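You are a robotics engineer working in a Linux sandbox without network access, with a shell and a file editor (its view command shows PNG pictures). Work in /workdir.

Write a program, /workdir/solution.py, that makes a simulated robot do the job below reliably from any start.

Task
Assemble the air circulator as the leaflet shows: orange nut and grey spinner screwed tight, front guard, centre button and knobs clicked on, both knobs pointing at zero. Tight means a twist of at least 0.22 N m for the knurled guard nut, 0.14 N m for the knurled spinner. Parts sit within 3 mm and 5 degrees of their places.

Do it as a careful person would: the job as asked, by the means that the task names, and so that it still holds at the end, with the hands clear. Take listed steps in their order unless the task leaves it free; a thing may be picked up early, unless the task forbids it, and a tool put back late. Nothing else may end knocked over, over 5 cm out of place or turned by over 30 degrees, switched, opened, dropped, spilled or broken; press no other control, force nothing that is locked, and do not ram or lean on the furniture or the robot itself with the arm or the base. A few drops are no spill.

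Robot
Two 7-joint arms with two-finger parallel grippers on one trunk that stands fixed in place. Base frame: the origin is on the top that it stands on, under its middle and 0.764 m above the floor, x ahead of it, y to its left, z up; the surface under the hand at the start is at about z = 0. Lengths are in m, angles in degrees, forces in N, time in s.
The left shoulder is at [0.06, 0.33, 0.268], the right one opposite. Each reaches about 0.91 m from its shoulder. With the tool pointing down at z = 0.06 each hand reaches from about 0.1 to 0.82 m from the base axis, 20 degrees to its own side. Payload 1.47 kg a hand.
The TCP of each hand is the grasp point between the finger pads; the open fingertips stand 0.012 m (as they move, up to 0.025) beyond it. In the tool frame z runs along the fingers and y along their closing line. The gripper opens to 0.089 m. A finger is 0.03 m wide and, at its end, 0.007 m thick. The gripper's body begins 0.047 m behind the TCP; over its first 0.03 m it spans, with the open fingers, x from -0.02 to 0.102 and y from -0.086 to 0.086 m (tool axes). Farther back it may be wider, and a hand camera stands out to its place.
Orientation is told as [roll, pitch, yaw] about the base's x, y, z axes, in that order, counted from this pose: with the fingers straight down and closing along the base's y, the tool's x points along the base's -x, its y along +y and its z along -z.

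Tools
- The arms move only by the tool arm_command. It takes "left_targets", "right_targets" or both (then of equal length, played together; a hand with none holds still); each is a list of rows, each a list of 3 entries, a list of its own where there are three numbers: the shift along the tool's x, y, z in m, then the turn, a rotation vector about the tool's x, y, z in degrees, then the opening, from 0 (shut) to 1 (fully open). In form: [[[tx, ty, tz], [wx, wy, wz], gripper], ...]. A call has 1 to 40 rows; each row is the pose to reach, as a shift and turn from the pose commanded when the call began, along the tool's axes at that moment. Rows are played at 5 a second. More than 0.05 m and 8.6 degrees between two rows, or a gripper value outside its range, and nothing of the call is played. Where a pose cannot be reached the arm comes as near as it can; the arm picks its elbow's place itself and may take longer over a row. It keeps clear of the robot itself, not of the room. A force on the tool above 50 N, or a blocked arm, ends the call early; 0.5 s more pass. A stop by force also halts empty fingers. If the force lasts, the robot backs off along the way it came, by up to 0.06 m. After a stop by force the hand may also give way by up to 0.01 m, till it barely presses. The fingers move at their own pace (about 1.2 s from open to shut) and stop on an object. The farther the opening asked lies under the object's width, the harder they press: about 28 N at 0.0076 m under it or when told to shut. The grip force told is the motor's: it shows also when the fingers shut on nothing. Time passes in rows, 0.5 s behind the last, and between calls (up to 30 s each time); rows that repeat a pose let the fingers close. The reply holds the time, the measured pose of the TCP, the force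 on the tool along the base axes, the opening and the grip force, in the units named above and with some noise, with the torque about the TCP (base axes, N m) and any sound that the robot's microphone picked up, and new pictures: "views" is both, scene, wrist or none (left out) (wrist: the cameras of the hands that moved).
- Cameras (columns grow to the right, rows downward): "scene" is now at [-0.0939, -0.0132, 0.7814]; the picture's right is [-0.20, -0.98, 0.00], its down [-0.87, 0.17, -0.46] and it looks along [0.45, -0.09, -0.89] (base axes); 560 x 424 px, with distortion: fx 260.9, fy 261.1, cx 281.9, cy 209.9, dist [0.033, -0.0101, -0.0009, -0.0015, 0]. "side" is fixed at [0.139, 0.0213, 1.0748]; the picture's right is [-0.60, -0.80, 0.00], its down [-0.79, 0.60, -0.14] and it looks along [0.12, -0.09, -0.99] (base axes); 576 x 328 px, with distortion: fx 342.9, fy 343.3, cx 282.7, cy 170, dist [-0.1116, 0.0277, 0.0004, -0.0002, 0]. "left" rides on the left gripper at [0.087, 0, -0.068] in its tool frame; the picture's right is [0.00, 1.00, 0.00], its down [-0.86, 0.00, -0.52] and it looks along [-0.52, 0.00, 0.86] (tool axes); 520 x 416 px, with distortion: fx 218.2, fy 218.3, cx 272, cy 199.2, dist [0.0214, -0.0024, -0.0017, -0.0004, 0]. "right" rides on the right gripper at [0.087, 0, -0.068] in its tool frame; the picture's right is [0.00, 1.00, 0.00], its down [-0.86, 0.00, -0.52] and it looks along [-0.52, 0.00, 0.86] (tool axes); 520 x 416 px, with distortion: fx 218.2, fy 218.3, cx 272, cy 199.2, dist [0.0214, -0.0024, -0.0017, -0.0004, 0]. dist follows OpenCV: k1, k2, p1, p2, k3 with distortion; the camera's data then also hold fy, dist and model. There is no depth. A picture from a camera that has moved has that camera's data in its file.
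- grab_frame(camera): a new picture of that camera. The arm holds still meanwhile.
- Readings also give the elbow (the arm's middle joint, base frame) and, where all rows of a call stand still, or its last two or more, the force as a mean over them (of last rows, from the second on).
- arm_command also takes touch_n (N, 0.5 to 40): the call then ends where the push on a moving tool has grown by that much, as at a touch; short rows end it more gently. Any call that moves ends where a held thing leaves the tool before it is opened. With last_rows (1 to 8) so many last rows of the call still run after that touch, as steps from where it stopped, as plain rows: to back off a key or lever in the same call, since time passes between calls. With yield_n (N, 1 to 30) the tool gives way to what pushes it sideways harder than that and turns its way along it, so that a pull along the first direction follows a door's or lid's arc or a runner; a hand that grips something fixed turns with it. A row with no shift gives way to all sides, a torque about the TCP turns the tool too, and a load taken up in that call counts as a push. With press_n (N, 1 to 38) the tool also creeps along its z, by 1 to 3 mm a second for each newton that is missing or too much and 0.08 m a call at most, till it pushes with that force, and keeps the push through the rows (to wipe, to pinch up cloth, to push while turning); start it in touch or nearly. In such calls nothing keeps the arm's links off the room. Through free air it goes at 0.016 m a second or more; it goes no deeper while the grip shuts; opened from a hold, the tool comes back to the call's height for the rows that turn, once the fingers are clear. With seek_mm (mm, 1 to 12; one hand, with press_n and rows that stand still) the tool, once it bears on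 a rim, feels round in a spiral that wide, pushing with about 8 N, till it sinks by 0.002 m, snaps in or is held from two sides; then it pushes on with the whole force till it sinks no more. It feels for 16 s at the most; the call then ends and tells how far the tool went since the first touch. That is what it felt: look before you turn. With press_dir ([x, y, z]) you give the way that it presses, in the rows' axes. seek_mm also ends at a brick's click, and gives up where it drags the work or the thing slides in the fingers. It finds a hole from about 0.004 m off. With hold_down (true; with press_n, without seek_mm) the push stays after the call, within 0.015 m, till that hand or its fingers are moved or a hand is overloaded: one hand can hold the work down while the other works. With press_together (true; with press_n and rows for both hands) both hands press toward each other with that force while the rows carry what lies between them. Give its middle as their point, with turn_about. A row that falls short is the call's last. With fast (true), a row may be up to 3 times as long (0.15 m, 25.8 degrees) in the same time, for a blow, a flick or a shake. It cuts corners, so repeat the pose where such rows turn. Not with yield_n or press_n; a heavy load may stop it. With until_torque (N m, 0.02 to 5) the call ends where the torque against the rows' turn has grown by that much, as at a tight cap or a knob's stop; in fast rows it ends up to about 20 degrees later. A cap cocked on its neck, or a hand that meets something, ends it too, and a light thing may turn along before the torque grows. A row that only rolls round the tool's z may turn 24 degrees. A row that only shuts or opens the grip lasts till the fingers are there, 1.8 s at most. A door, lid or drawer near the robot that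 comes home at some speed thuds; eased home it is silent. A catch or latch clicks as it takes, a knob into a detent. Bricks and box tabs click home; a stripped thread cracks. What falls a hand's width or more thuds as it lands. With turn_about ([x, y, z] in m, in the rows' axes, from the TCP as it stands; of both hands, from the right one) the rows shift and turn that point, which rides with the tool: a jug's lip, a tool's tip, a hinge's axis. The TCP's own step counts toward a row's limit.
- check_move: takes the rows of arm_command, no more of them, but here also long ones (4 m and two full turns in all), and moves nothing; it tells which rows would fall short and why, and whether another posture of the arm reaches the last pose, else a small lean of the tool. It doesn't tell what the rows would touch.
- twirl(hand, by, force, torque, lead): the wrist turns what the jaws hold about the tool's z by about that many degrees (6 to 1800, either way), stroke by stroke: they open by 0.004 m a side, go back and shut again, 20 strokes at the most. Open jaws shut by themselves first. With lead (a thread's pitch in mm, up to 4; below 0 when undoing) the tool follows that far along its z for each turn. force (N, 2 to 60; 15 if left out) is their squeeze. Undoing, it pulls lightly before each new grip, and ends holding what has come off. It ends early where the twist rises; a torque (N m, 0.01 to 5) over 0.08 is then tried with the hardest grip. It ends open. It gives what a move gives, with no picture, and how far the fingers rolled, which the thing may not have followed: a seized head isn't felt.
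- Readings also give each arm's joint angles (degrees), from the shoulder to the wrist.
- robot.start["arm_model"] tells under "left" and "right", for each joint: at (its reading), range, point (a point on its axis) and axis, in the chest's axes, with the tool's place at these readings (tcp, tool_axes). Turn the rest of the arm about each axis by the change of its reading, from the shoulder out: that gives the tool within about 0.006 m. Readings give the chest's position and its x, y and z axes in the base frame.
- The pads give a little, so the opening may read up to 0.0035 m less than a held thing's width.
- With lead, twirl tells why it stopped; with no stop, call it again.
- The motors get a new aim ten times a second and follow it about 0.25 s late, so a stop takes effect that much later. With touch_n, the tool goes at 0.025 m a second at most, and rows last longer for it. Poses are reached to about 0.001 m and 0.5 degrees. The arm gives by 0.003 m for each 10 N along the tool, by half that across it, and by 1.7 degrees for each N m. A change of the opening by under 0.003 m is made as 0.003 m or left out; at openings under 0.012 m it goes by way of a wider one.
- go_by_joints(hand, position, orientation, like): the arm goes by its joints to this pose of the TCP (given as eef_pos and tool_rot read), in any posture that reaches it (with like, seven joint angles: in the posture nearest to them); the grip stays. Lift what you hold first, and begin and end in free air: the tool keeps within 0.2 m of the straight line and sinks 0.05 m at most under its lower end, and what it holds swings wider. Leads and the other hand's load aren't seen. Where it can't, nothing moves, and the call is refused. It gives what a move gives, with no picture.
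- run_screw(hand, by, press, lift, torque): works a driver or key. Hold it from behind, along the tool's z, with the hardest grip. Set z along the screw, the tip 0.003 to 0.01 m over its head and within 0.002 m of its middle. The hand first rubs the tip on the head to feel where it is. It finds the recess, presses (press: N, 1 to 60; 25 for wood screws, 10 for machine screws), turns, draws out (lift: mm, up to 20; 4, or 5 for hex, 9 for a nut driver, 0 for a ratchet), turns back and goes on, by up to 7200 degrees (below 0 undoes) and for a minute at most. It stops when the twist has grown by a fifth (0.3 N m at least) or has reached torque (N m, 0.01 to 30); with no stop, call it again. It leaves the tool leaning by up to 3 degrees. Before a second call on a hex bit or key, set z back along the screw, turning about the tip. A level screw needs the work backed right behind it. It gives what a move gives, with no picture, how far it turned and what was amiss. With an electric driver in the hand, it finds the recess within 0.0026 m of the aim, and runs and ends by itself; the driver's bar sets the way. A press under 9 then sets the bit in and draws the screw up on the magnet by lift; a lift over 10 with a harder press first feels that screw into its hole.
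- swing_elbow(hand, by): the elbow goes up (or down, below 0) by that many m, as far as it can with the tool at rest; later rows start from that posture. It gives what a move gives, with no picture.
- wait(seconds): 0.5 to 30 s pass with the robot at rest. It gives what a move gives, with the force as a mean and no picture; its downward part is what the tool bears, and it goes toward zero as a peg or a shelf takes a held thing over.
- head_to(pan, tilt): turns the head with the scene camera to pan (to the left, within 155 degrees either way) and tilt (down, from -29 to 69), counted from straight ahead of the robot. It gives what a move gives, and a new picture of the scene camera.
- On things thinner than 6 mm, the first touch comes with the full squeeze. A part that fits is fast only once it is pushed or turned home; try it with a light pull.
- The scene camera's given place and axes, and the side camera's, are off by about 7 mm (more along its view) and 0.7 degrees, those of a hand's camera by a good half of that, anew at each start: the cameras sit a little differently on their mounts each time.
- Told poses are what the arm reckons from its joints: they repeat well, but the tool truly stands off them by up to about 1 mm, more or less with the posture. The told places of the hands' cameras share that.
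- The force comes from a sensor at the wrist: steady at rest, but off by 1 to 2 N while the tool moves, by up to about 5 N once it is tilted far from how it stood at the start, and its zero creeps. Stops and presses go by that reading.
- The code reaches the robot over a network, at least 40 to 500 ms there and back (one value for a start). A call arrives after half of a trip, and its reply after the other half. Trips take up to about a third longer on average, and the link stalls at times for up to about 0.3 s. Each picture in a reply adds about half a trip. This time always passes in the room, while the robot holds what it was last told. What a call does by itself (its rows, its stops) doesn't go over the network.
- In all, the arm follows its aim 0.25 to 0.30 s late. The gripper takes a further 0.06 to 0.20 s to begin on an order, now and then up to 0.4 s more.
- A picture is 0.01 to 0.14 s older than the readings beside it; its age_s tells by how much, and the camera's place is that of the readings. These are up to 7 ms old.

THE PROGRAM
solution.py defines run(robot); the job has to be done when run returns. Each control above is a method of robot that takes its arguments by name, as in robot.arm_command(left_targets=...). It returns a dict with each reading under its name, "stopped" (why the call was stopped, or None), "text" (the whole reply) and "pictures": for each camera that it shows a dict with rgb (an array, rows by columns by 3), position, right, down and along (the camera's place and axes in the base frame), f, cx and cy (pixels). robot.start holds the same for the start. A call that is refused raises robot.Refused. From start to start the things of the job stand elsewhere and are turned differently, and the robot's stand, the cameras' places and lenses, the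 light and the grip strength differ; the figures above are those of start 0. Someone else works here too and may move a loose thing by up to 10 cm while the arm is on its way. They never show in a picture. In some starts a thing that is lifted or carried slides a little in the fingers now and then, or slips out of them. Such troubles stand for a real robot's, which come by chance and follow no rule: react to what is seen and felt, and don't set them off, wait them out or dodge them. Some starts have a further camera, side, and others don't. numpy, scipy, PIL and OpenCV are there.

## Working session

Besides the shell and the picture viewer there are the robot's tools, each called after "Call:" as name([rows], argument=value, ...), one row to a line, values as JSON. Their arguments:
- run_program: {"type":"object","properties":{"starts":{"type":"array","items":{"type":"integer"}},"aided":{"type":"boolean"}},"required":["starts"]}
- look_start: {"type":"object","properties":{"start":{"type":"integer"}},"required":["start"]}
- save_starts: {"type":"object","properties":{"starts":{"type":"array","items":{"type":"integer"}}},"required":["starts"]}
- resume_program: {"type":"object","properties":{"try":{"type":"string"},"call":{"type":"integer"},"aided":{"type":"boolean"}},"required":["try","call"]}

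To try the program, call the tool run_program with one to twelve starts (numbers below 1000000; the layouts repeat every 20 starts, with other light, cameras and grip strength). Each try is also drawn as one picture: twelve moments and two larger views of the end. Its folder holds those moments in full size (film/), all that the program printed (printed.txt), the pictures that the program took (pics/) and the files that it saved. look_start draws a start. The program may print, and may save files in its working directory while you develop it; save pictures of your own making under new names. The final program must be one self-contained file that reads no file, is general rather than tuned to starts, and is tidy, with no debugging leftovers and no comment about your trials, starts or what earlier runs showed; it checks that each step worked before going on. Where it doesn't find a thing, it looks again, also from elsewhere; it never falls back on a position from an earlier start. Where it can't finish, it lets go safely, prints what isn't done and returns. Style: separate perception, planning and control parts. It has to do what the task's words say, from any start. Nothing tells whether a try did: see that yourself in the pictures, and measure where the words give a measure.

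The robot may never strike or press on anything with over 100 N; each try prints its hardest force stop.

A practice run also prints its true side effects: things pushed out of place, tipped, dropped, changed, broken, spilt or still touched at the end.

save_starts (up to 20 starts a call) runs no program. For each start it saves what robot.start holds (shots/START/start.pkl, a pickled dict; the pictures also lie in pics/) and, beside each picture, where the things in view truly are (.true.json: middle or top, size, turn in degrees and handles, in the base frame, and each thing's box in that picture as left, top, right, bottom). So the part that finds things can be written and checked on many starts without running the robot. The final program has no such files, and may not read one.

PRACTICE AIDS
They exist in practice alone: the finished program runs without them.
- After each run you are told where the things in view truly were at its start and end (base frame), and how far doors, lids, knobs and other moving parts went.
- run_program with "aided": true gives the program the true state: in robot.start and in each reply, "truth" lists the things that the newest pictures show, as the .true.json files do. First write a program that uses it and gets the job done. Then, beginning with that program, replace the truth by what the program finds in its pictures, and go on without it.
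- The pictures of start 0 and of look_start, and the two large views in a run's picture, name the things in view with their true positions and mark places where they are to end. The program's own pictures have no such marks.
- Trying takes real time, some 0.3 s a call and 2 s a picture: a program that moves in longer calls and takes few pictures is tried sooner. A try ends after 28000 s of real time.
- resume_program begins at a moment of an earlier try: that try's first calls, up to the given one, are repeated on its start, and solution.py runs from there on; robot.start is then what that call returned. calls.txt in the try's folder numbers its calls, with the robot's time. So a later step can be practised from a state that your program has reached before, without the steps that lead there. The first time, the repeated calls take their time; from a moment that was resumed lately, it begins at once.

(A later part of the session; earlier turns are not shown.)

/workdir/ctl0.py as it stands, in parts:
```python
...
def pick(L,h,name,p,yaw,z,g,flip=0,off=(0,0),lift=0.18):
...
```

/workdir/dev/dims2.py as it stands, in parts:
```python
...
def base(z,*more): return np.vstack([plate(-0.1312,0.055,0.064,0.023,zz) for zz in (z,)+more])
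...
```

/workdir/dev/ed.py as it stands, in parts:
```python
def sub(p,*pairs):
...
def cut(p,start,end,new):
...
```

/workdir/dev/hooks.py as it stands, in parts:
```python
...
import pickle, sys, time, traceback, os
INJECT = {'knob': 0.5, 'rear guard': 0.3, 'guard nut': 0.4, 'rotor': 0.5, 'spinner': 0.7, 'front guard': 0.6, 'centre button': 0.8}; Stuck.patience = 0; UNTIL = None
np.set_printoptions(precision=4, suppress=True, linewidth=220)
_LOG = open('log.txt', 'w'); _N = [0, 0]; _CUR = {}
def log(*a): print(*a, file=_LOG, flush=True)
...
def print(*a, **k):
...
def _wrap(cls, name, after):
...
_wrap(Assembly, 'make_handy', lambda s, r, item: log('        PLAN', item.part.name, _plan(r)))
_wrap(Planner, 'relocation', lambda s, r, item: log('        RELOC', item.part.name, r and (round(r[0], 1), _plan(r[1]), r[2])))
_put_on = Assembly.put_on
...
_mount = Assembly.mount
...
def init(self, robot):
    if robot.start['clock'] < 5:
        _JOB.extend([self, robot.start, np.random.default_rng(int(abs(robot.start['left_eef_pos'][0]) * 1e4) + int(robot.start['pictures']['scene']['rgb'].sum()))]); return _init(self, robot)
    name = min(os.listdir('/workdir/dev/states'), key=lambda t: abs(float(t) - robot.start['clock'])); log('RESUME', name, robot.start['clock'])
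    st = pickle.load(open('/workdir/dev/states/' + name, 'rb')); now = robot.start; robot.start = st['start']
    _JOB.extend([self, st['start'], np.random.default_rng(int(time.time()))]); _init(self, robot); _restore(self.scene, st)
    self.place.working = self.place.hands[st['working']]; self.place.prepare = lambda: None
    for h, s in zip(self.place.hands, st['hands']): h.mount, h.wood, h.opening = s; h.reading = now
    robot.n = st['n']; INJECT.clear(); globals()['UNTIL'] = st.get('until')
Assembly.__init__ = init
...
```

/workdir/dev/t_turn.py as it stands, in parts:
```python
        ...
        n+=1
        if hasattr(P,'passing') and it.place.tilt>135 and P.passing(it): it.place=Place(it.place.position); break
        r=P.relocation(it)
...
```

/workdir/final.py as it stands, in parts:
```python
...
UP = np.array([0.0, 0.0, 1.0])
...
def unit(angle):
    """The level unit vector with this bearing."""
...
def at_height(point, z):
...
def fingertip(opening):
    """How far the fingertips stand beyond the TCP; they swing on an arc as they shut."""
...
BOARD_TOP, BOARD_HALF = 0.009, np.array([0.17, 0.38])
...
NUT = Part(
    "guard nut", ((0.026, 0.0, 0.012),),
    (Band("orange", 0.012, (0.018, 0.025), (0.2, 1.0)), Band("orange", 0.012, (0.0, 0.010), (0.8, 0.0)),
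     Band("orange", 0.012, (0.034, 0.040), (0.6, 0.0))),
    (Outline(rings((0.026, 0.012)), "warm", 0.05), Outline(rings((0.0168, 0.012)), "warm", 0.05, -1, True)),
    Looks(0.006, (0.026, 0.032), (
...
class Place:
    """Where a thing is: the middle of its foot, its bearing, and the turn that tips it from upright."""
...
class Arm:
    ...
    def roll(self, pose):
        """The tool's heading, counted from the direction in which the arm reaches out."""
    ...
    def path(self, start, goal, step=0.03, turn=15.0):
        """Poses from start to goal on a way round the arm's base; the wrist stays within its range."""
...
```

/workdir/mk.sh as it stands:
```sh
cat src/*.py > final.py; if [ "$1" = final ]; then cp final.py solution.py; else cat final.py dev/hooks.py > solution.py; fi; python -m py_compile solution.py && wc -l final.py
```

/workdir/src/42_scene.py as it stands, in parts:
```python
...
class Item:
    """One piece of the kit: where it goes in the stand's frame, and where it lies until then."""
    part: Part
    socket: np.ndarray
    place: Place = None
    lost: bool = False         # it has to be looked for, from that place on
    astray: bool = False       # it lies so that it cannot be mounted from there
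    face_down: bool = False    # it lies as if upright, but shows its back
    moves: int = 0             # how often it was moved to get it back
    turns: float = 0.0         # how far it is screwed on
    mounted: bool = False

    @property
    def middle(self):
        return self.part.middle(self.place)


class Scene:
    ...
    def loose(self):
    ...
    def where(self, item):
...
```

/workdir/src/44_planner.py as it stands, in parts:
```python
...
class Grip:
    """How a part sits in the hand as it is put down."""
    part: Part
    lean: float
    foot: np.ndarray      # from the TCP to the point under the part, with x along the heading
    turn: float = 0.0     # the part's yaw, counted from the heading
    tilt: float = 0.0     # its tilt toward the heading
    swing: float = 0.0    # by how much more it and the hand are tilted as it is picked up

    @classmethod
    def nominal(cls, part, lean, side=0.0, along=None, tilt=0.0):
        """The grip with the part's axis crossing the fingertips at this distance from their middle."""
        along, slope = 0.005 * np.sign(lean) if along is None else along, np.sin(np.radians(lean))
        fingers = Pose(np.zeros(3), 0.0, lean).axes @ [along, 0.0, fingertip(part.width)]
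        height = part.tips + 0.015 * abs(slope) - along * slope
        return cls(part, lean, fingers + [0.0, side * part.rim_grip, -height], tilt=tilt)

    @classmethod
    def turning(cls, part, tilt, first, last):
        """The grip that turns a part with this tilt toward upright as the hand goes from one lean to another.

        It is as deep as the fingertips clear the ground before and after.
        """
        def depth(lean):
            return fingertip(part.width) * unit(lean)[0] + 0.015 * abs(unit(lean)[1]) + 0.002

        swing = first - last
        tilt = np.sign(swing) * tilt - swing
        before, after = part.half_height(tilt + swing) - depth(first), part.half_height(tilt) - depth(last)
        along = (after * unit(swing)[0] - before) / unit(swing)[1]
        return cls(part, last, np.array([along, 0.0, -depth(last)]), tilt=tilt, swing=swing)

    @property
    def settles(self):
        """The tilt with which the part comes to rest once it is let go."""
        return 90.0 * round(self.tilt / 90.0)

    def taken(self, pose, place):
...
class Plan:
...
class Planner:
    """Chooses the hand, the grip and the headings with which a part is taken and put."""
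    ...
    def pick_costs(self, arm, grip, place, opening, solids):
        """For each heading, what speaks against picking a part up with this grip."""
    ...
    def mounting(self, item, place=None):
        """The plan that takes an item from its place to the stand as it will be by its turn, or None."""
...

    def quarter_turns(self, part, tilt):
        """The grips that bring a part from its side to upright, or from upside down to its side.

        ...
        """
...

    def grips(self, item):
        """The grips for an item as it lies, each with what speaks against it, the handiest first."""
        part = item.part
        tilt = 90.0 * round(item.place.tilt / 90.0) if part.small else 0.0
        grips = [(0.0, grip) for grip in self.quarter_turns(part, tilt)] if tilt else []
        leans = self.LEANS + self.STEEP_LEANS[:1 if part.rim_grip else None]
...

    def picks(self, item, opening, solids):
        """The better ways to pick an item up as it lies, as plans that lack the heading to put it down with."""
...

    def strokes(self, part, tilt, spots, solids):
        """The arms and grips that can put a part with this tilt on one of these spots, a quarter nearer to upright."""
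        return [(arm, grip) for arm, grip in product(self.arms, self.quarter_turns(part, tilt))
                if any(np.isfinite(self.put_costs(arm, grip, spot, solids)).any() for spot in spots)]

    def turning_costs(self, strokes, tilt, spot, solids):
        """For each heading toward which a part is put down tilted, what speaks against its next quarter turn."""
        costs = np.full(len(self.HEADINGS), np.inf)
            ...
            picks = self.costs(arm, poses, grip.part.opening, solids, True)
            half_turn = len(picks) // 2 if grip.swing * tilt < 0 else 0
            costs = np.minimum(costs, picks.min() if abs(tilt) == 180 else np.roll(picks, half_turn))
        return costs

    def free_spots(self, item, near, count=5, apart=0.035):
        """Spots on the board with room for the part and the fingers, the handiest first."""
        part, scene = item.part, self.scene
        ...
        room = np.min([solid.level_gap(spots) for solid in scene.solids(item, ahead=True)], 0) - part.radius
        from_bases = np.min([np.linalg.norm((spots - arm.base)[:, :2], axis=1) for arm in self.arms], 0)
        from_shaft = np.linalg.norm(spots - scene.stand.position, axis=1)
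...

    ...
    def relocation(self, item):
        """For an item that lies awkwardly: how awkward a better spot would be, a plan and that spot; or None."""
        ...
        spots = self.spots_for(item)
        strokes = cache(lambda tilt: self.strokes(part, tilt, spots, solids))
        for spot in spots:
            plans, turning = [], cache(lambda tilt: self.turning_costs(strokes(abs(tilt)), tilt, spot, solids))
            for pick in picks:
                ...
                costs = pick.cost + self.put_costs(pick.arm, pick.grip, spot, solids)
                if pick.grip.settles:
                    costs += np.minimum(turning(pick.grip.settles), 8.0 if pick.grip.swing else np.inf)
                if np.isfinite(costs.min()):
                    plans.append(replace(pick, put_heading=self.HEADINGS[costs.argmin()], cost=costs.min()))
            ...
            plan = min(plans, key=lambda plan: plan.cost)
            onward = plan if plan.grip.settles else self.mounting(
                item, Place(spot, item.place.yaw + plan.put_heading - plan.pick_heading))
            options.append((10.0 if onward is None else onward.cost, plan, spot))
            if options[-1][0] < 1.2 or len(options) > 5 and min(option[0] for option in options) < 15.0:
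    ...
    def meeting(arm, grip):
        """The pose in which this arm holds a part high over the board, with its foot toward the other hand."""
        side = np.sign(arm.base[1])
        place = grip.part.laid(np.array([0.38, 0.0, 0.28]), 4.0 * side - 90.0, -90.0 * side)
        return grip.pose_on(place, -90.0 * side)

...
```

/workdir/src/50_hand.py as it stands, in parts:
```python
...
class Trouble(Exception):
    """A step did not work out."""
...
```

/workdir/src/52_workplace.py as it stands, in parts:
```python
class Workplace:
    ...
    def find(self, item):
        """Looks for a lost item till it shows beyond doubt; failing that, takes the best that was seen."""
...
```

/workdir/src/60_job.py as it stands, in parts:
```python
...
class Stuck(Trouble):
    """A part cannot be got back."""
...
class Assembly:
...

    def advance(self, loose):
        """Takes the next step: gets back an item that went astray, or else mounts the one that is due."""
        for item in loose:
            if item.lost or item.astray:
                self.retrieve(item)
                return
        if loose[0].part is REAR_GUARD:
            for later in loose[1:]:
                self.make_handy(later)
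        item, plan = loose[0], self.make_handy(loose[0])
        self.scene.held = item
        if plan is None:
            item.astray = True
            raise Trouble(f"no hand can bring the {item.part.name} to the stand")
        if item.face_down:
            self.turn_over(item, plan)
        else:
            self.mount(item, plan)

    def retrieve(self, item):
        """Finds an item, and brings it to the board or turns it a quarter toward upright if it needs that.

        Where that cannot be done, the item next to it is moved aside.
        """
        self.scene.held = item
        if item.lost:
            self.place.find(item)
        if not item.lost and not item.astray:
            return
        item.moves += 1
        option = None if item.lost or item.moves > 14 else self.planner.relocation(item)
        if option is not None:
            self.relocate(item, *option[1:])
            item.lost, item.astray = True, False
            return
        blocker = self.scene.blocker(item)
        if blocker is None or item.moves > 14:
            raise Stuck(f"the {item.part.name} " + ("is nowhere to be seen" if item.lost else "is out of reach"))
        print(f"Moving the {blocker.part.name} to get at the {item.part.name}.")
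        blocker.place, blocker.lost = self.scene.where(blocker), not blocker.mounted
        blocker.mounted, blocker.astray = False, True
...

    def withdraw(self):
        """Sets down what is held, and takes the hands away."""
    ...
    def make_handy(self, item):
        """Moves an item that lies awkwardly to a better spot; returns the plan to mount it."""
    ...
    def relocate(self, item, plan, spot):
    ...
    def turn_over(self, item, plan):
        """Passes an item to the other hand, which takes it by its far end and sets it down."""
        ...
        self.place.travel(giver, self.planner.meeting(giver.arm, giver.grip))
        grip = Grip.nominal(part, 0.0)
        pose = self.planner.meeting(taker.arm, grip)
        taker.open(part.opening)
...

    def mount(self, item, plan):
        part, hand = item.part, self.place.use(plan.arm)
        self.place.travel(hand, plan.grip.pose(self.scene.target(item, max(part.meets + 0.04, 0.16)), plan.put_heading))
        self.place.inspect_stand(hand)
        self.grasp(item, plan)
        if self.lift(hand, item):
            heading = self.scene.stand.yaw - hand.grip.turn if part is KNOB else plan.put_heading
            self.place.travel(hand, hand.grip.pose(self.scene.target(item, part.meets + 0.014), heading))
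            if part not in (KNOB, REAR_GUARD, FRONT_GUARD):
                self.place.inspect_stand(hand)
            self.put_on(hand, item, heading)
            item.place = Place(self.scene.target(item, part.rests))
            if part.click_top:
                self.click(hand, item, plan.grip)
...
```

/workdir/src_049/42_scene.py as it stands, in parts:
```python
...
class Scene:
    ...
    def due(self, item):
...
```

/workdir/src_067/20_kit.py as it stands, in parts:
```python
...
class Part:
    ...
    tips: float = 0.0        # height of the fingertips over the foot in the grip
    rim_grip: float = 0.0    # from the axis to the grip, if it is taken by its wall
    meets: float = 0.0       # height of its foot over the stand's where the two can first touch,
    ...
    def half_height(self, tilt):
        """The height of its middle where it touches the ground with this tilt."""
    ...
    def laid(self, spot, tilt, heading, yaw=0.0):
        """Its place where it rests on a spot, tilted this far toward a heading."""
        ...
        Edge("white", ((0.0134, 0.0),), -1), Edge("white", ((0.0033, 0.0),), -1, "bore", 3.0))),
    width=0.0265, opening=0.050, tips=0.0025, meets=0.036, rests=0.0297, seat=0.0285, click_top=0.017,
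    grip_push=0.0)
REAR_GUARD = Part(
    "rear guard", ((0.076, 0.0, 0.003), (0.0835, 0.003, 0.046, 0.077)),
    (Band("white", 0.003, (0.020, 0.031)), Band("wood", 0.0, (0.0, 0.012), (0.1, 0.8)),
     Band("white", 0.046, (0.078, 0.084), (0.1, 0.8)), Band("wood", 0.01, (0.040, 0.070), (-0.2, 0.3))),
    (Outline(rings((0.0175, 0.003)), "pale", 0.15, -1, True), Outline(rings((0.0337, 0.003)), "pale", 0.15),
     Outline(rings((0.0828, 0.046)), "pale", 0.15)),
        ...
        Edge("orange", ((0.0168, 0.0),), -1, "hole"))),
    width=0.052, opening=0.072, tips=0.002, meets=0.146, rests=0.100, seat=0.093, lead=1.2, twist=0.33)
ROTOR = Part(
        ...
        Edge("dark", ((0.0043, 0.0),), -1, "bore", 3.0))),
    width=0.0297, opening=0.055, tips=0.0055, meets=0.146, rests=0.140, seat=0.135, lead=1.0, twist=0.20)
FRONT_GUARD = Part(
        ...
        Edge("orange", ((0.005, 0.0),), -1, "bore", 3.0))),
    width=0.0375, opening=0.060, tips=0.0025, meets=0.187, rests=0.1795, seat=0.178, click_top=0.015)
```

```bash
cd /workdir && cp solution_067.py solution.py && sed -n 45,100p src/34_stray.py; cat dev/ed.py; sed -n 1,30p src/31_search.py; cat lg.sh
```

```text
    loops, starts = np.concatenate([polygons, polygons[:, :1]], 1), 2.0 * np.arange(count)[:, None]
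    runs = np.cumsum(np.linalg.norm(np.diff(loops, axis=1, prepend=loops[:, :1]), axis=2), 1)
    runs = starts + runs / np.maximum(runs[:, -1:], 1e-9)
    return np.dstack([np.interp(starts + np.arange(size) / size, runs.ravel(), loops[..., k].ravel()) for k in (0, 1)])


def edge_match(view, part, feet, axes, blur):
    """For each place, the lengths of the part's edges that show within some pixels, and that should show."""
    layers = np.dstack([view.map("tones"), view.clear])
    matched, expected = np.zeros((2, len(feet)))
    for edge in part.looks.edges:
        corners = evenly(silhouettes(view, edge.profile, feet, axes, int(16 + 500 * edge.profile[0][0])))
        sides = np.roll(corners, -1, 1) - corners
        middles, step = corners + sides / 2, blur * normalised(sides)[..., ::-1] * (1, -1)
        inside, outside = (view.sample(layers, middles + way) for way in (-step, step))
        if edge.kind == "bore":
            shows = ramp((outside - inside)[..., :3].mean(2), 0.03, 0.3)
            facing = ramp(edge.face * np.sum(normalised(view.origin - feet) * axes, 1), 0.1, 0.4)
        else:
            body = middles + (1.5 if edge.kind == "hole" else -1.5) * step
            shows = (np.tanh(np.linalg.norm((inside - outside)[..., :3], axis=2) / 0.3)
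                     * (0.2 + 0.8 * view.sample(view.map(edge.colour), body)))
            facing = ramp(edge.face * axes[:, 2], 0.3, 0.8) if edge.face else 1.0
        length = np.linalg.norm(sides, axis=2) * inside[..., 3] * outside[..., 3]
        matched += facing * edge.weight * np.sum(length * shows, 1)
        expected += facing * edge.weight * length.sum(1)
    return np.array([matched, expected]) * view.pixel_size(feet.mean(0))


def laid_down(part, middles, axes, ground):
    """These places of a part, each changed to the nearest way in which it can rest on flat ground."""
    upward = np.round(axes[:, 2] / 1.3) if part.small else np.sign(axes[:, 2])
    level = normalised(axes * (1.0, 1.0, 0.0)) + 0.07 * UP
    heights = np.array([part.radius, part.looks.middle, part.height - part.looks.middle])[upward.astype(int)]
    return (np.column_stack([middles[:, :2], ground + heights]),
            normalised(np.where(upward[:, None], upward[:, None] * UP, level)))


def examine(views, part, point, ground=None):
    """The place of a part near this point, at rest on the ground or else in any attitude, by a random search."""
    random = np.random.default_rng(0)
    middles, axes = np.tile(point, (100, 1)), normalised(random.normal(size=(100, 3)))
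    for spread in np.geomspace(1.0, 0.05, 12):
        middles, axes = (np.vstack([best] + [best + random.normal(0.0, size * spread, best.shape) for _ in range(19)])
                         for best, size in ((middles, 0.005), (axes, 0.3)))
        axes = normalised(axes)
        if ground is not None:
            middles, axes = laid_down(part, middles, axes, ground)
        feet = middles - part.looks.middle * axes
        matched, expected = sum(edge_match(view, part, feet, axes, 1.0 + 3.0 * spread) for view in views)
        ranks = np.argsort(0.4 * expected - matched)
        kinds = np.unique(np.round(2.0 * axes[ranks]), axis=0, return_index=True)[1]
        best = ranks[np.union1d(np.arange(30), np.sort(kinds)[:30])]
        middles, axes = middles[best], axes[best]
    return Place(feet[best[0]], 0.0, Rotation.align_vectors(axes[:1], [UP])[0],
                 float(matched[best[0]] / max(expected[best[0]], 8 * part.radius)))
def sub(p,*pairs):
    p='/workdir/src/'+p if '/' not in p else p
    s=open(p).read()
    for a,b in pairs:
        assert a in s,(p,a); s=s.replace(a,b)
    open(p,'w').write(s)
def cut(p,start,end,new):
    p='/workdir/src/'+p if '/' not in p else p
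    s=open(p).read(); a=s.index(start); b=s.index(end,a+1) if end else len(s); open(p,'w').write(s[:a]+new+s[b:])


@dataclass(frozen=True)
class Place:
    """Where a thing is: the middle of its foot, its bearing, and the turn that tips it from upright."""
    position: np.ndarray
    yaw: float = 0.0
    tip: Rotation = Rotation.identity()
    quality: float = 0.0    # how well it was seen, 0 to 1

    @cached_property
    def axes(self):
        return self.tip.as_matrix() @ about_z(self.yaw)

    @property
    def tilt(self):
        return float(np.degrees(np.arccos(np.clip(self.axes[2, 2], -1.0, 1.0))))

    def tilt_toward(self, heading):
        return bearing([self.axes[2, 2], self.axes[:, 2] @ unit(heading)])

    def to_base(self, points):
        return self.position + points @ self.axes.T

    def to_local(self, points):
        return (points - self.position) @ self.axes


@dataclass(frozen=True)
class Area:
# usage: lg.sh START [pattern] ; latest log of that start
D=$(ls -d runs/*_start$1 | sort | tail -1); echo $D
if [ -n "$2" ]; then grep -nE "$2" $D/log.txt | cut -c1-${3:-200}; else cut -c1-200 $D/log.txt; fi
```

```bash
cd /workdir && python - <<'E'
import sys; sys.path.insert(0,'dev')
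from ed import sub,cut
sub('20_kit.py',
("    rim_grip: float = 0.0    # from","    wall: float = 0.0        # height up to which its side is straight, if it is small\n    rim_grip: float = 0.0    # from"),
("width=0.0265, opening=0.050, tips=0.0025, meets=0.036, rests=0.0297, seat=0.0285, click_top=0.017,\n    grip_push=0.0)",
 "width=0.0265, opening=0.050, tips=0.0025, wall=0.0155, meets=0.036, rests=0.0297, seat=0.0285, click_top=0.017,\n    grip_push=0.0)"),
("tips=0.002, meets=0.146,","tips=0.002, wall=0.012, meets=0.146,"),
("tips=0.0055, meets=0.146,","tips=0.0055, wall=0.012, meets=0.146,"),
("tips=0.0025, meets=0.187,","tips=0.0025, wall=0.0098, meets=0.187,"))
cut('44_planner.py','    @classmethod\n    def turning(','    @property\n    def settles','''    @classmethod
    def shared(cls, part, tilt=0.0):
        """The grip on a part, upright or upside down, that leaves the lower half of its side to the other hand."""
        grip, tips = cls.nominal(part, 0.0, tilt=tilt), part.height - part.wall / 2 if tilt else part.wall / 2
        return replace(grip, foot=grip.foot - max(tips - part.tips, 0.0) * UP)

    @classmethod
    def turning(cls, part, first, last):
        """The grip that turns a part from its side toward upright as the hand goes from one lean to another.

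        It is as deep as the fingertips clear the ground before and after. The part tips the last bit by itself.
        """
        def depth(lean):
            return fingertip(part.width) * unit(lean)[0] + 0.015 * abs(unit(lean)[1]) + 0.002

        swing = first - last
        tilt = np.sign(swing) * 90.0 - swing
        before, after = part.half_height(tilt + swing) - depth(first), part.half_height(tilt) - depth(last)
        along = (after * unit(swing)[0] - before) / unit(swing)[1]
        return cls(part, last, np.array([along, 0.0, -depth(last)]), tilt=tilt, swing=swing)

''')
cut('44_planner.py','    def quarter_turns(','    def grips(','''    def passing(self, item, place):
        """The plan to pick up an item that rests upside down, so as to pass it to the other hand; or None."""
        if place.tilt < 175.0 or not item.part.small:
            return None
        grip, opening, solids = Grip.shared(item.part, 180.0), item.part.opening, self.scene.solids(item)
        arm, costs = min(((arm, self.pick_costs(arm, grip, place, opening, solids)) for arm in self.arms),
                         key=lambda option: option[1].min())
        plan = Plan(arm, grip, opening, self.HEADINGS[costs.argmin()], None, costs.min())
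        return plan if np.isfinite(plan.cost) else None

    @staticmethod
    def quarter_turns(part):
        return [Grip.turning(part, 33.0, -35.0), Grip.turning(part, -35.0, 33.0)]

''')
sub('44_planner.py',
("grips = [(0.0, grip) for grip in self.quarter_turns(part, tilt)] if tilt else []","grips = [(0.0, grip) for grip in self.quarter_turns(part)] if tilt == 90 else []"),
('''    def strokes(self, part, tilt, spots, solids):
        """The arms and grips that can put a part with this tilt on one of these spots, a quarter nearer to upright."""
        return [(arm, grip) for arm, grip in product(self.arms, self.quarter_turns(part, tilt))
''','''    def strokes(self, part, spots, solids):
        """The arms and grips that can turn a part from its side and put it upright on one of these spots."""
        return [(arm, grip) for arm, grip in product(self.arms, self.quarter_turns(part))
'''),
('"""For each heading toward which a part is put down tilted, what speaks against its next quarter turn."""','"""For each heading with which a part is put down on its side, what speaks against turning it upright."""'),
('''            half_turn = len(picks) // 2 if grip.swing * tilt < 0 else 0
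            costs = np.minimum(costs, picks.min() if abs(tilt) == 180 else np.roll(picks, half_turn))
''','''            costs = np.minimum(costs, np.roll(picks, len(picks) // 2 if grip.swing * tilt < 0 else 0))
'''),
('''        strokes = cache(lambda tilt: self.strokes(part, tilt, spots, solids))
''','''        strokes = cache(lambda: self.strokes(part, spots, solids))
'''),
("self.turning_costs(strokes(abs(tilt)), tilt, spot, solids)","self.turning_costs(strokes(), tilt, spot, solids)"),
('''                if pick.grip.settles:
                    costs += np.minimum(turning(pick.grip.settles), 8.0 if pick.grip.swing else np.inf)
''','''                if abs(pick.grip.settles) == 90:
                    costs += turning(pick.grip.settles)
'''),
('''            onward = plan if plan.grip.settles else self.mounting(
                item, Place(spot, item.place.yaw + plan.put_heading - plan.pick_heading))
''','''            laid = part.laid(spot, plan.grip.settles, 0.0, item.place.yaw + plan.put_heading - plan.pick_heading)
            onward = self.passing(item, laid) or plan if plan.grip.settles else self.mounting(item, laid)
'''),
('''        from_bases = np.min(''','''        for other in scene.items:
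            if other is not item and (other.lost or other.astray):
                room = np.minimum(room, np.linalg.norm((spots - other.middle)[:, :2], axis=1)
                                  - other.part.radius - part.radius - 0.04)
        from_bases = np.min('''),
('"""Spots on the board with room for the part and the fingers, the handiest first."""','"""Spots on the board with room for the part and the fingers, and away from strays; the handiest first."""'),
('''        """The pose in which this arm holds a part high over the board, with its foot toward the other hand."""
        side = np.sign(arm.base[1])
        place = grip.part.laid(np.array([0.38, 0.0, 0.28]), 4.0 * side - 90.0, -90.0 * side)
''','''        """The pose in which this arm holds a part out to the other hand, above all that is on the board."""
        side = np.sign(arm.base[1])
        place = grip.part.laid(np.array([0.38, 0.0, 0.32]), grip.tilt + 4.0 * side - 90.0, -90.0 * side)
'''))
cut('60_job.py','    def advance(','    def withdraw(','''    def advance(self, loose):
        """Takes the next step: gets back an item that went astray, or else mounts the one that is due."""
        at_hand = loose[:1] + [item for item in loose[1:] if not item.put_off]
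        for item in at_hand:
            if item.lost or item.astray:
                self.retrieve(item)
                return
        if loose[0].part is REAR_GUARD:
            for later in at_hand[1:]:
                self.make_handy(later)
        item, plan = loose[0], self.make_handy(loose[0])
        self.scene.held = item
        if plan is None:
            item.astray = True
            raise Trouble(f"no hand can bring the {item.part.name} to the stand")
        if item.face_down:
            self.turn_over(item, plan)
        else:
            self.mount(item, plan)

    def retrieve(self, item):
        """Finds an item, and brings it to the board or turns it upright if it needs that.

        Where that cannot be done, the item next to it is moved aside, or else it is put off till it is due.
        """
        self.scene.held = item
        if item.lost:
            self.place.find(item)
        if not item.lost and not item.astray:
            return
        item.moves += 1
        if not item.lost and item.moves <= 14 and self.bring_back(item):
            return
        blocker = self.scene.blocker(item)
        if blocker is None or item.moves > 14:
            item.lost, item.put_off, fate = True, True, "nowhere to be seen" if item.lost else "out of reach"
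            raise Stuck(f"the {item.part.name} is {fate}")
        print(f"Moving the {blocker.part.name} to get at the {item.part.name}.")
        blocker.place, blocker.lost = self.scene.where(blocker), not blocker.mounted
        blocker.mounted, blocker.astray = False, True
        self.retrieve(blocker)
        item.lost = True

    def bring_back(self, item):
        """Takes a stray item a step nearer to standing upright on the board; tells whether there is such a step."""
        if plan := self.planner.passing(item, item.place):
            self.turn_over(item, plan)
        elif option := self.planner.relocation(item):
            self.relocate(item, *option[1:])
        else:
            return False
        item.lost, item.astray = True, False
        return True

''')
sub('60_job.py',("        grip = Grip.nominal(part, 0.0)\n        pose = self.planner.meeting","        grip = Grip.shared(part)\n        pose = self.planner.meeting"))
sub('42_scene.py',("    moves: int = 0 ","    put_off: bool = False      # it could not be got back so far\n    moves: int = 0 "))
E
sed -i 's/P.passing(it)/P.passing(it,it.place)/' dev/t_turn.py; sh mk.sh; python dev/t_turn.py 15 & python dev/t_turn.py 18; wait
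```

```text
2244 final.py
18 16s kno0/90:FAIL90 kno0/180:2 gua2/180:1 gua3/180:1 spi2/90:1 spi2/180:1 spi5/90:1 spi5/180:1 cen2/90:1 cen2/180:2 cen7/90:1 cen7/180:1
15 39s kno0/90:2 kno0/180:2 gua2/180:1 gua3/180:1 spi2/90:1 spi2/180:2 spi5/90:1 spi5/180:2 cen2/90:2 cen2/180:2 cen7/90:1 cen7/180:2
```

```bash
cd /workdir && python - <<'E'
import sys; sys.path.insert(0,'dev')
from ed import sub,cut
sub('60_job.py',('''            item.lost, item.put_off, fate = True, True, "nowhere to be seen" if item.lost else "out of reach"
''','''            fate = "nowhere to be seen" if item.lost else "out of reach"
            item.lost = item.put_off = True
'''))
sub('dev/hooks.py',("; Stuck.patience = 0; UNTIL = None","; UNTIL = None\nINJECT = {}; FLIP = {'knob', 'guard nut', 'spinner', 'centre button'}"),
('''def mount(self, item, plan):
    _mount(self, item, plan)
''','''def mount(self, item, plan):
    if item.part.name in FLIP:
        part = item.part; g = Grip.shared(part); solids = self.scene.solids(item)
        arm, costs = min(((a, self.planner.pick_costs(a, g, item.place, part.opening, solids)) for a in self.planner.arms), key=lambda o: o[1].min())
        if not np.isfinite(costs.min()):
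            o = self.planner.relocation(item); self.relocate(item, *o[1:]); return
        FLIP.remove(part.name); log('        FLIP', part.name); shared = Grip.shared; Grip.shared = lambda p: shared(p, 180.0)
        try: self.turn_over(item, Plan(arm, g, part.opening, Planner.HEADINGS[costs.argmin()], None, 0))
        finally: Grip.shared = shared
        if part is not NUT: item.place = Place(at_height(item.place.position, BOARD_TOP))
        item.lost = True; log('        FLIPPED', part.name); return
    _mount(self, item, plan)
'''),
("robot.n = st['n']; INJECT.clear();","robot.n = st['n']; INJECT.clear(); FLIP.clear();"),
("_wrap(Planner, 'relocation',","_wrap(Planner, 'passing', lambda s, r, item, place: r and log('        PASS', item.part.name, place.position, r.arm.side, r.pick_heading, r.cost))\n_wrap(Planner, 'relocation',"))
E
sh mk.sh
```

```text
2245 final.py
```

Call:
run_program(starts=[36,35], aided=true)

```text
start 36: the program ran to its end; ended at 2844 s after 1473 calls; force stops 0; side effects: none; picture: runs/070_start36/film.png
truly, at the start (base frame, m): fan motor stand middle [0.272, -0.23, 0.082], turned -90.0 degrees; rear fan guard middle [0.36, 0.045, 0.032], turned -90.0 degrees; fan rotor middle [0.204, -0.068, 0.022], turned -90.0 degrees; knurled guard nut middle [0.305, -0.355, 0.015], turned -90.0 degrees; knurled spinner middle [0.21, -0.355, 0.019], turned -90.0 degrees; front fan guard middle [0.36, -0.5, 0.038], turned -90.0 degrees; centre button middle [0.205, -0.43, 0.017], turned -90.0 degrees; fan control knob middle [0.205, 0.06, 0.018], turned -90.0 degrees; fan control knob middle [0.205, -0.52, 0.018], turned -90.0 degrees; air circulator leaflet middle [0.58, -0.133, 0.133], turned -90.0 degrees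; right tool box catch middle [0.288, -0.877, 0.132], turned to 0.0 degrees (shut 0.0, open 100.0); yellow t-shirt middle [0.027, -0.877, 0.011], its own corners (two of the hem, then the upper outer ends) [[0.136, -0.85, 0.013], [0.135, -0.925, 0.008], [0.056, -0.944, 0.009], [0.056, -0.814, 0.011]], the middle of its top edge [0.138, -0.873, 0.009], 29% lying open; blue cloth middle [0.45, 0.245, 0.012], its own corners [[0.405, 0.294, 0.003], [0.4, 0.284, 0.009], [0.385, 0.274, 0.009], [0.402, 0.292, 0.021]], 29% lying open; teal cloth middle [0.585, 0.239, 0.021], its own corners [[0.615, 0.256, 0.003], [0.65, 0.176, 0.013], [0.544, 0.12, 0.005], [0.551, 0.337, 0.007]], 30% lying open; air circulator kit board middle [0.295, -0.23, 0.005], turned -90.0 degrees
truly, at the end (base frame, m): fan motor stand middle [0.266, -0.23, 0.082], turned -91.0 degrees; rear fan guard middle [0.305, -0.23, 0.122], turned -97.0 degrees; fan rotor middle [0.3, -0.232, 0.131], turned -130.0 degrees; knurled guard nut middle [0.304, -0.231, 0.108], turned 172.0 degrees; knurled spinner middle [0.304, -0.231, 0.154], turned -85.0 degrees; front fan guard middle [0.305, -0.23, 0.167], turned -39.0 degrees; centre button middle [0.305, -0.23, 0.195], turned -43.0 degrees; fan control knob middle [0.198, -0.197, 0.046], turned -92.0 degrees; fan control knob middle [0.197, -0.259, 0.046], turned -92.0 degrees; right tool box catch middle [0.288, -0.877, 0.132], turned to 0.0 degrees (shut 0.0, open 100.0); white side panel middle [0.364, 0.762, 0.116], turned -80.0 degrees
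truly, parts that move: right tool box catch turns from 0 (shut) to 100 (open) degrees: 0 at the start, 0 to 0 on the way, 0 at the end; spray bottle trigger turns from 0 (shut) to 20 (open) degrees: -0 at the start, -0 to -0 on the way, -0 at the end; left tool box catch turns from 0 (shut) to 100 (open) degrees: 0 at the start, 0 to 0 on the way, 0 at the end; tool box lid turns from 0 (shut) to 105 (open) degrees: -0 at the start, -0 to -0 on the way, -0 at the end
Mishap: the knob slipped out of the fingers.
Mishap: the fingers came down on something at the knob.
Mishap: the fingers came down on something at the knob.
Mishap: the knob has moved.
Mishap: the rear guard has moved.
Mishap: the front guard slipped out of the fingers.
The air circulator is assembled.
cpu 330 real 3322 calls 1282 looks 190

start 35: the program ran to its end; ended at 2327 s after 1341 calls; force stops 0; side effects: none; picture: runs/070_start35/film.png
truly, at the start (base frame, m): fan motor stand middle [0.339, -0.132, 0.082], turned -95.0 degrees; rear fan guard middle [0.36, 0.145, 0.032], turned -90.0 degrees; fan rotor middle [0.204, 0.032, 0.022], turned -90.0 degrees; knurled guard nut middle [0.31, -0.269, 0.015], turned 83.0 degrees; knurled spinner middle [0.21, -0.255, 0.019], turned -90.0 degrees; front fan guard middle [0.36, -0.4, 0.038], turned -90.0 degrees; centre button middle [0.205, -0.33, 0.017], turned -90.0 degrees; fan control knob middle [0.205, 0.16, 0.018], turned -90.0 degrees; fan control knob middle [0.205, -0.42, 0.018], turned -90.0 degrees; air circulator leaflet middle [0.59, -0.045, 0.133], turned -90.0 degrees; air circulator kit board middle [0.295, -0.13, 0.005], turned -90.0 degrees; rubber mallet middle [0.31, -0.6, 0.029], turned 6.0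 degrees; tape measure middle [0.57, -0.325, 0.033], turned -60.0 degrees; right tool box catch middle [0.288, -0.777, 0.132], turned to 0.0 degrees (shut 0.0, open 100.0)
truly, at the end (base frame, m): fan motor stand middle [0.338, -0.135, 0.082], turned -97.0 degrees; rear fan guard middle [0.377, -0.139, 0.122], turned -82.0 degrees; fan rotor middle [0.372, -0.14, 0.131], turned -131.0 degrees; knurled guard nut middle [0.376, -0.14, 0.108], turned -170.0 degrees; knurled spinner middle [0.376, -0.14, 0.154], turned 127.0 degrees; front fan guard middle [0.377, -0.139, 0.167], turned -50.0 degrees; centre button middle [0.377, -0.139, 0.195], turned -49.0 degrees; fan control knob middle [0.273, -0.096, 0.046], turned -99.0 degrees; fan control knob middle [0.266, -0.158, 0.046], turned -97.0 degrees; right tool box catch middle [0.288, -0.777, 0.132], turned to 0.0 degrees (shut 0.0, open 100.0); tool box lid middle [0.4, -0.887, 0.166], turned to -0.0 degrees (shut 0.0, open 105.0); white side panel middle [0.402, 0.607, 0.107], turned -77.0 degrees; white side panel middle [0.364, 0.861, 0.116], turned -80.0 degrees; yellow t-shirt middle [0.026, -0.777, 0.011], its own corners (two of the hem, then the upper outer ends) [[0.136, -0.75, 0.013], [0.135, -0.825, 0.008], [0.056, -0.844, 0.009], [0.055, -0.714, 0.011]], the middle of its top edge [0.138, -0.773, 0.009], 29% lying open
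truly, parts that move: right tool box catch turns from 0 (shut) to 100 (open) degrees: 0 at the start, 0 to 0 on the way, 0 at the end; left tool box catch turns from 0 (shut) to 100 (open) degrees: 0 at the start, 0 to 0 on the way, 0 at the end; tool box lid turns from 0 (shut) to 105 (open) degrees: -0 at the start, -0 to -0 on the way, -0 at the end; spray bottle trigger turns from 0 (shut) to 20 (open) degrees: -0 at the start, -0 to -0 on the way, -0 at the end
Mishap: the knob has moved.
Mishap: the fingers did not close on the spinner.
The air circulator is assembled.
cpu 180 real 2639 calls 1179 looks 161
```

```bash
cd /workdir && for s in 36 35; do sh lg.sh $s 'FLIP|PASS|RELOC|FOUND|>>>|REFUSED|tilt [0-9]+\.[0-9]+ yaw.*XX' 170; done
```

```text
runs/070_start36
76:        FLIP knob
145:        FLIPPED knob
182:        FOUND lost False astray True knob [ 0.4133 -0.0805  0.0175] tilt 180 toward 0 q0.90 err [ 0.3  0.5 -0.5] true tilt 180
183:        PASS knob [ 0.4133 -0.0805  0.026 ] right 150.0 0.6443370078911284
274:        FOUND lost False astray False knob [0.2224 0.058  0.0175] tilt 0 toward 0 q0.96 err [ 0.4 -1.  -0.5] true tilt 0
307:>>> Mishap: the knob slipped out of the fingers.
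348:        FOUND lost False astray True knob [ 0.2645 -0.0166  0.0244] tilt 26 toward 15 q0.79 err [-0.5  0.4  1.4] true tilt 32
349:        RELOC knob (np.float64(2.0), 'right lean -19.0 swing 0.0 tilt 0.0 open 0.050 pick 40 put 10 cost 5.1', array([0.2225, 0.0584, 0.009 ]))
355:>>> Mishap: the fingers came down on something at the knob.
394:        FOUND lost False astray True knob [ 0.2647 -0.0166  0.0247] tilt 26 toward 15 q0.82 err [-0.3  0.4  1.7] true tilt 32
395:        RELOC knob (np.float64(2.0), 'left lean 19.0 swing 0.0 tilt 0.0 open 0.050 pick 220 put 340 cost 5.4', array([0.2225, 0.0584, 0.009 ]))
415:>>> Mishap: the fingers came down on something at the knob.
453:        FOUND lost False astray True knob [ 0.2656 -0.0174  0.0237] tilt 24 toward 12 q0.88 err [ 0.6 -0.4  0.7] true tilt 32
454:        RELOC knob (np.float64(2.1), 'left lean 33.0 swing 0.0 tilt 0.0 open 0.050 pick 220 put 350 cost 6.1', array([0.2225, 0.0584, 0.009 ]))
512:        FOUND lost False astray False knob [0.2221 0.0555 0.0175] tilt 0 toward 0 q0.98 err [ 0.1 -0.5 -0.5] true tilt 0
536:>>> Mishap: the knob has moved.
639:        RELOC knob (np.float64(3.1), 'right lean 0.0 swing 0.0 tilt 0.0 open 0.050 pick 330 put 300 cost 0.6', array([ 0.1825, -0.5516,  0.009 ]))
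660:        RELOC knob (np.float64(3.2), 'right lean 0.0 swing 0.0 tilt 0.0 open 0.050 pick 300 put 300 cost 0.1', array([ 0.1825, -0.5516,  0.009 ]))
734:        RELOC guard nut (np.float64(0.7), 'right lean 0.0 swing 0.0 tilt 0.0 open 0.072 pick 290 put 50 cost 0.4', array([ 0.2112, -0.5428,  0.009 ]))
757:        RELOC spinner (np.float64(0.8), 'right lean 19.0 swing 0.0 tilt 0.0 open 0.055 pick 350 put 140 cost 3.0', array([ 0.4135, -0.0805,  0.009 ]))
808:>>> Mishap: the rear guard has moved.
860:        FLIP guard nut
923:        FLIPPED guard nut
951:        FOUND lost False astray True guard nut [0.382  0.0258 0.015 ] tilt 180 toward 0 q0.89 err [ 1.  -1.2 -0. ] true tilt 180
952:        PASS guard nut [0.382  0.0258 0.021 ] right 50.0 0.00011301985528824909
1043:        FOUND lost False astray False guard nut [0.3831 0.025  0.015 ] tilt 0 toward 0 q0.97 err [ 0.1 -1.  -0. ] true tilt 0
1170:        FLIP spinner
1226:        FLIPPED spinner
1265:        FOUND lost False astray True spinner [0.385  0.0274 0.019 ] tilt 180 toward 0 q0.80 err [ 0.  -0.6 -0. ] true tilt 180
1266:        PASS spinner [0.385  0.0274 0.029 ] right 50.0 0.00012818960324600376
1370:        FOUND lost False astray False spinner [0.3837 0.018  0.019 ] tilt 0 toward 0 q0.97 err [ 0.7 -1.   0. ] true tilt 0
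1478:>>> Mishap: the front guard slipped out of the fingers.
1518:        FOUND lost False astray False front guard [ 0.3597 -0.4998  0.038 ] tilt 0 toward 0 q0.92 err [-0.3  0.2  0. ] true tilt 0
1565:        RELOC centre button (np.float64(0.0), 'right lean 19.0 swing 0.0 tilt 0.0 open 0.060 pick 330 put 330 cost 2.1', array([ 0.2763, -0.4577,  0.009 ]))
1586:        FLIP centre button
1645:        FLIPPED centre button
1683:        FOUND lost False astray True centre button [0.378  0.0299 0.0165] tilt 180 toward 0 q0.92 err [ 0.  -1.1 -0.5] true tilt 180
1684:        PASS centre button [0.378  0.0299 0.024 ] right 50.0 5.244492348963574e-05
1787:        FOUND lost False astray False centre button [0.3775 0.02   0.0165] tilt 0 toward 0 q0.99 err [ 0.5 -1.  -0.5] true tilt 0
1858:>>> The air circulator is assembled.
runs/070_start35
77:        RELOC knob (np.float64(0.3), 'left lean 7.0 swing 0.0 tilt 0.0 open 0.050 pick 310 put 350 cost 1.4', array([0.2285, 0.1485, 0.009 ]))
105:        FLIP knob
164:        FLIPPED knob
202:        FOUND lost False astray True knob [ 0.1891 -0.0891  0.0175] tilt 180 toward 0 q0.89 err [-0.9 -0.1 -0.5] true tilt 180
203:        PASS knob [ 0.1891 -0.0891  0.026 ] right 60.0 8.320078234058453e-05
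299:        FOUND lost False astray False knob [ 0.1877 -0.0922  0.0175] tilt 0 toward 0 q0.96 err [-1.3 -1.2 -0.5] true tilt 0
310:>>> Mishap: the knob has moved.
391:        RELOC knob (np.float64(0.4), 'right lean 19.0 swing 0.0 tilt 0.0 open 0.050 pick 330 put 110 cost 2.2', array([ 0.1885, -0.1115,  0.009 ]))
486:        RELOC spinner (np.float64(0.0), 'right lean 19.0 swing 0.0 tilt 0.0 open 0.055 pick 10 put 110 cost 2.2', array([ 0.1895, -0.1105,  0.009 ]))
509:        RELOC centre button (np.float64(0.3), 'right lean 19.0 swing 0.0 tilt 0.0 open 0.060 pick 0 put 90 cost 3.2', array([ 0.1623, -0.0677,  0.009 ]))
584:        FLIP guard nut
645:        FLIPPED guard nut
676:        FOUND lost False astray True guard nut [0.3785 0.0448 0.015 ] tilt 180 toward 0 q0.90 err [-0.5 -1.2 -0. ] true tilt 180
677:        PASS guard nut [0.3785 0.0448 0.021 ] right 50.0 3.4996989697034428e-06
777:        FOUND lost False astray False guard nut [0.3771 0.0449 0.015 ] tilt 0 toward 0 q0.94 err [-0.9 -1.1 -0. ] true tilt 0
895:        FLIP spinner
979:        FLIPPED spinner
1016:        FOUND lost False astray True spinner [0.41   0.0409 0.019 ] tilt 180 toward 0 q0.75 err [-0.  -0.1 -0. ] true tilt 180
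1017:        PASS spinner [0.41   0.0409 0.029 ] left 200.0 0.3583033070287479
1128:        FOUND lost False astray False spinner [0.4082 0.0404 0.019 ] tilt 0 toward 0 q0.94 err [-0.8  0.4  0. ] true tilt 0
1147:>>> Mishap: the fingers did not close on the spinner.
1205:        FOUND lost False astray False spinner [0.4203 0.0971 0.019 ] tilt 0 toward 0 q0.94 err [-0.7 -0.9  0. ] true tilt 0
1335:        FLIP centre button
1401:        FLIPPED centre button
1443:        FOUND lost False astray True centre button [0.3813 0.0403 0.0165] tilt 180 toward 0 q0.92 err [-0.7 -1.7 -0.5] true tilt 180
1444:        PASS centre button [0.3813 0.0403 0.024 ] right 50.0 2.264073739608554e-05
1558:        FOUND lost False astray False centre button [0.3827 0.04   0.0165] tilt 0 toward 0 q0.95 err [-1.3 -1.  -0.5] true tilt 0
1630:>>> The air circulator is assembled.
```

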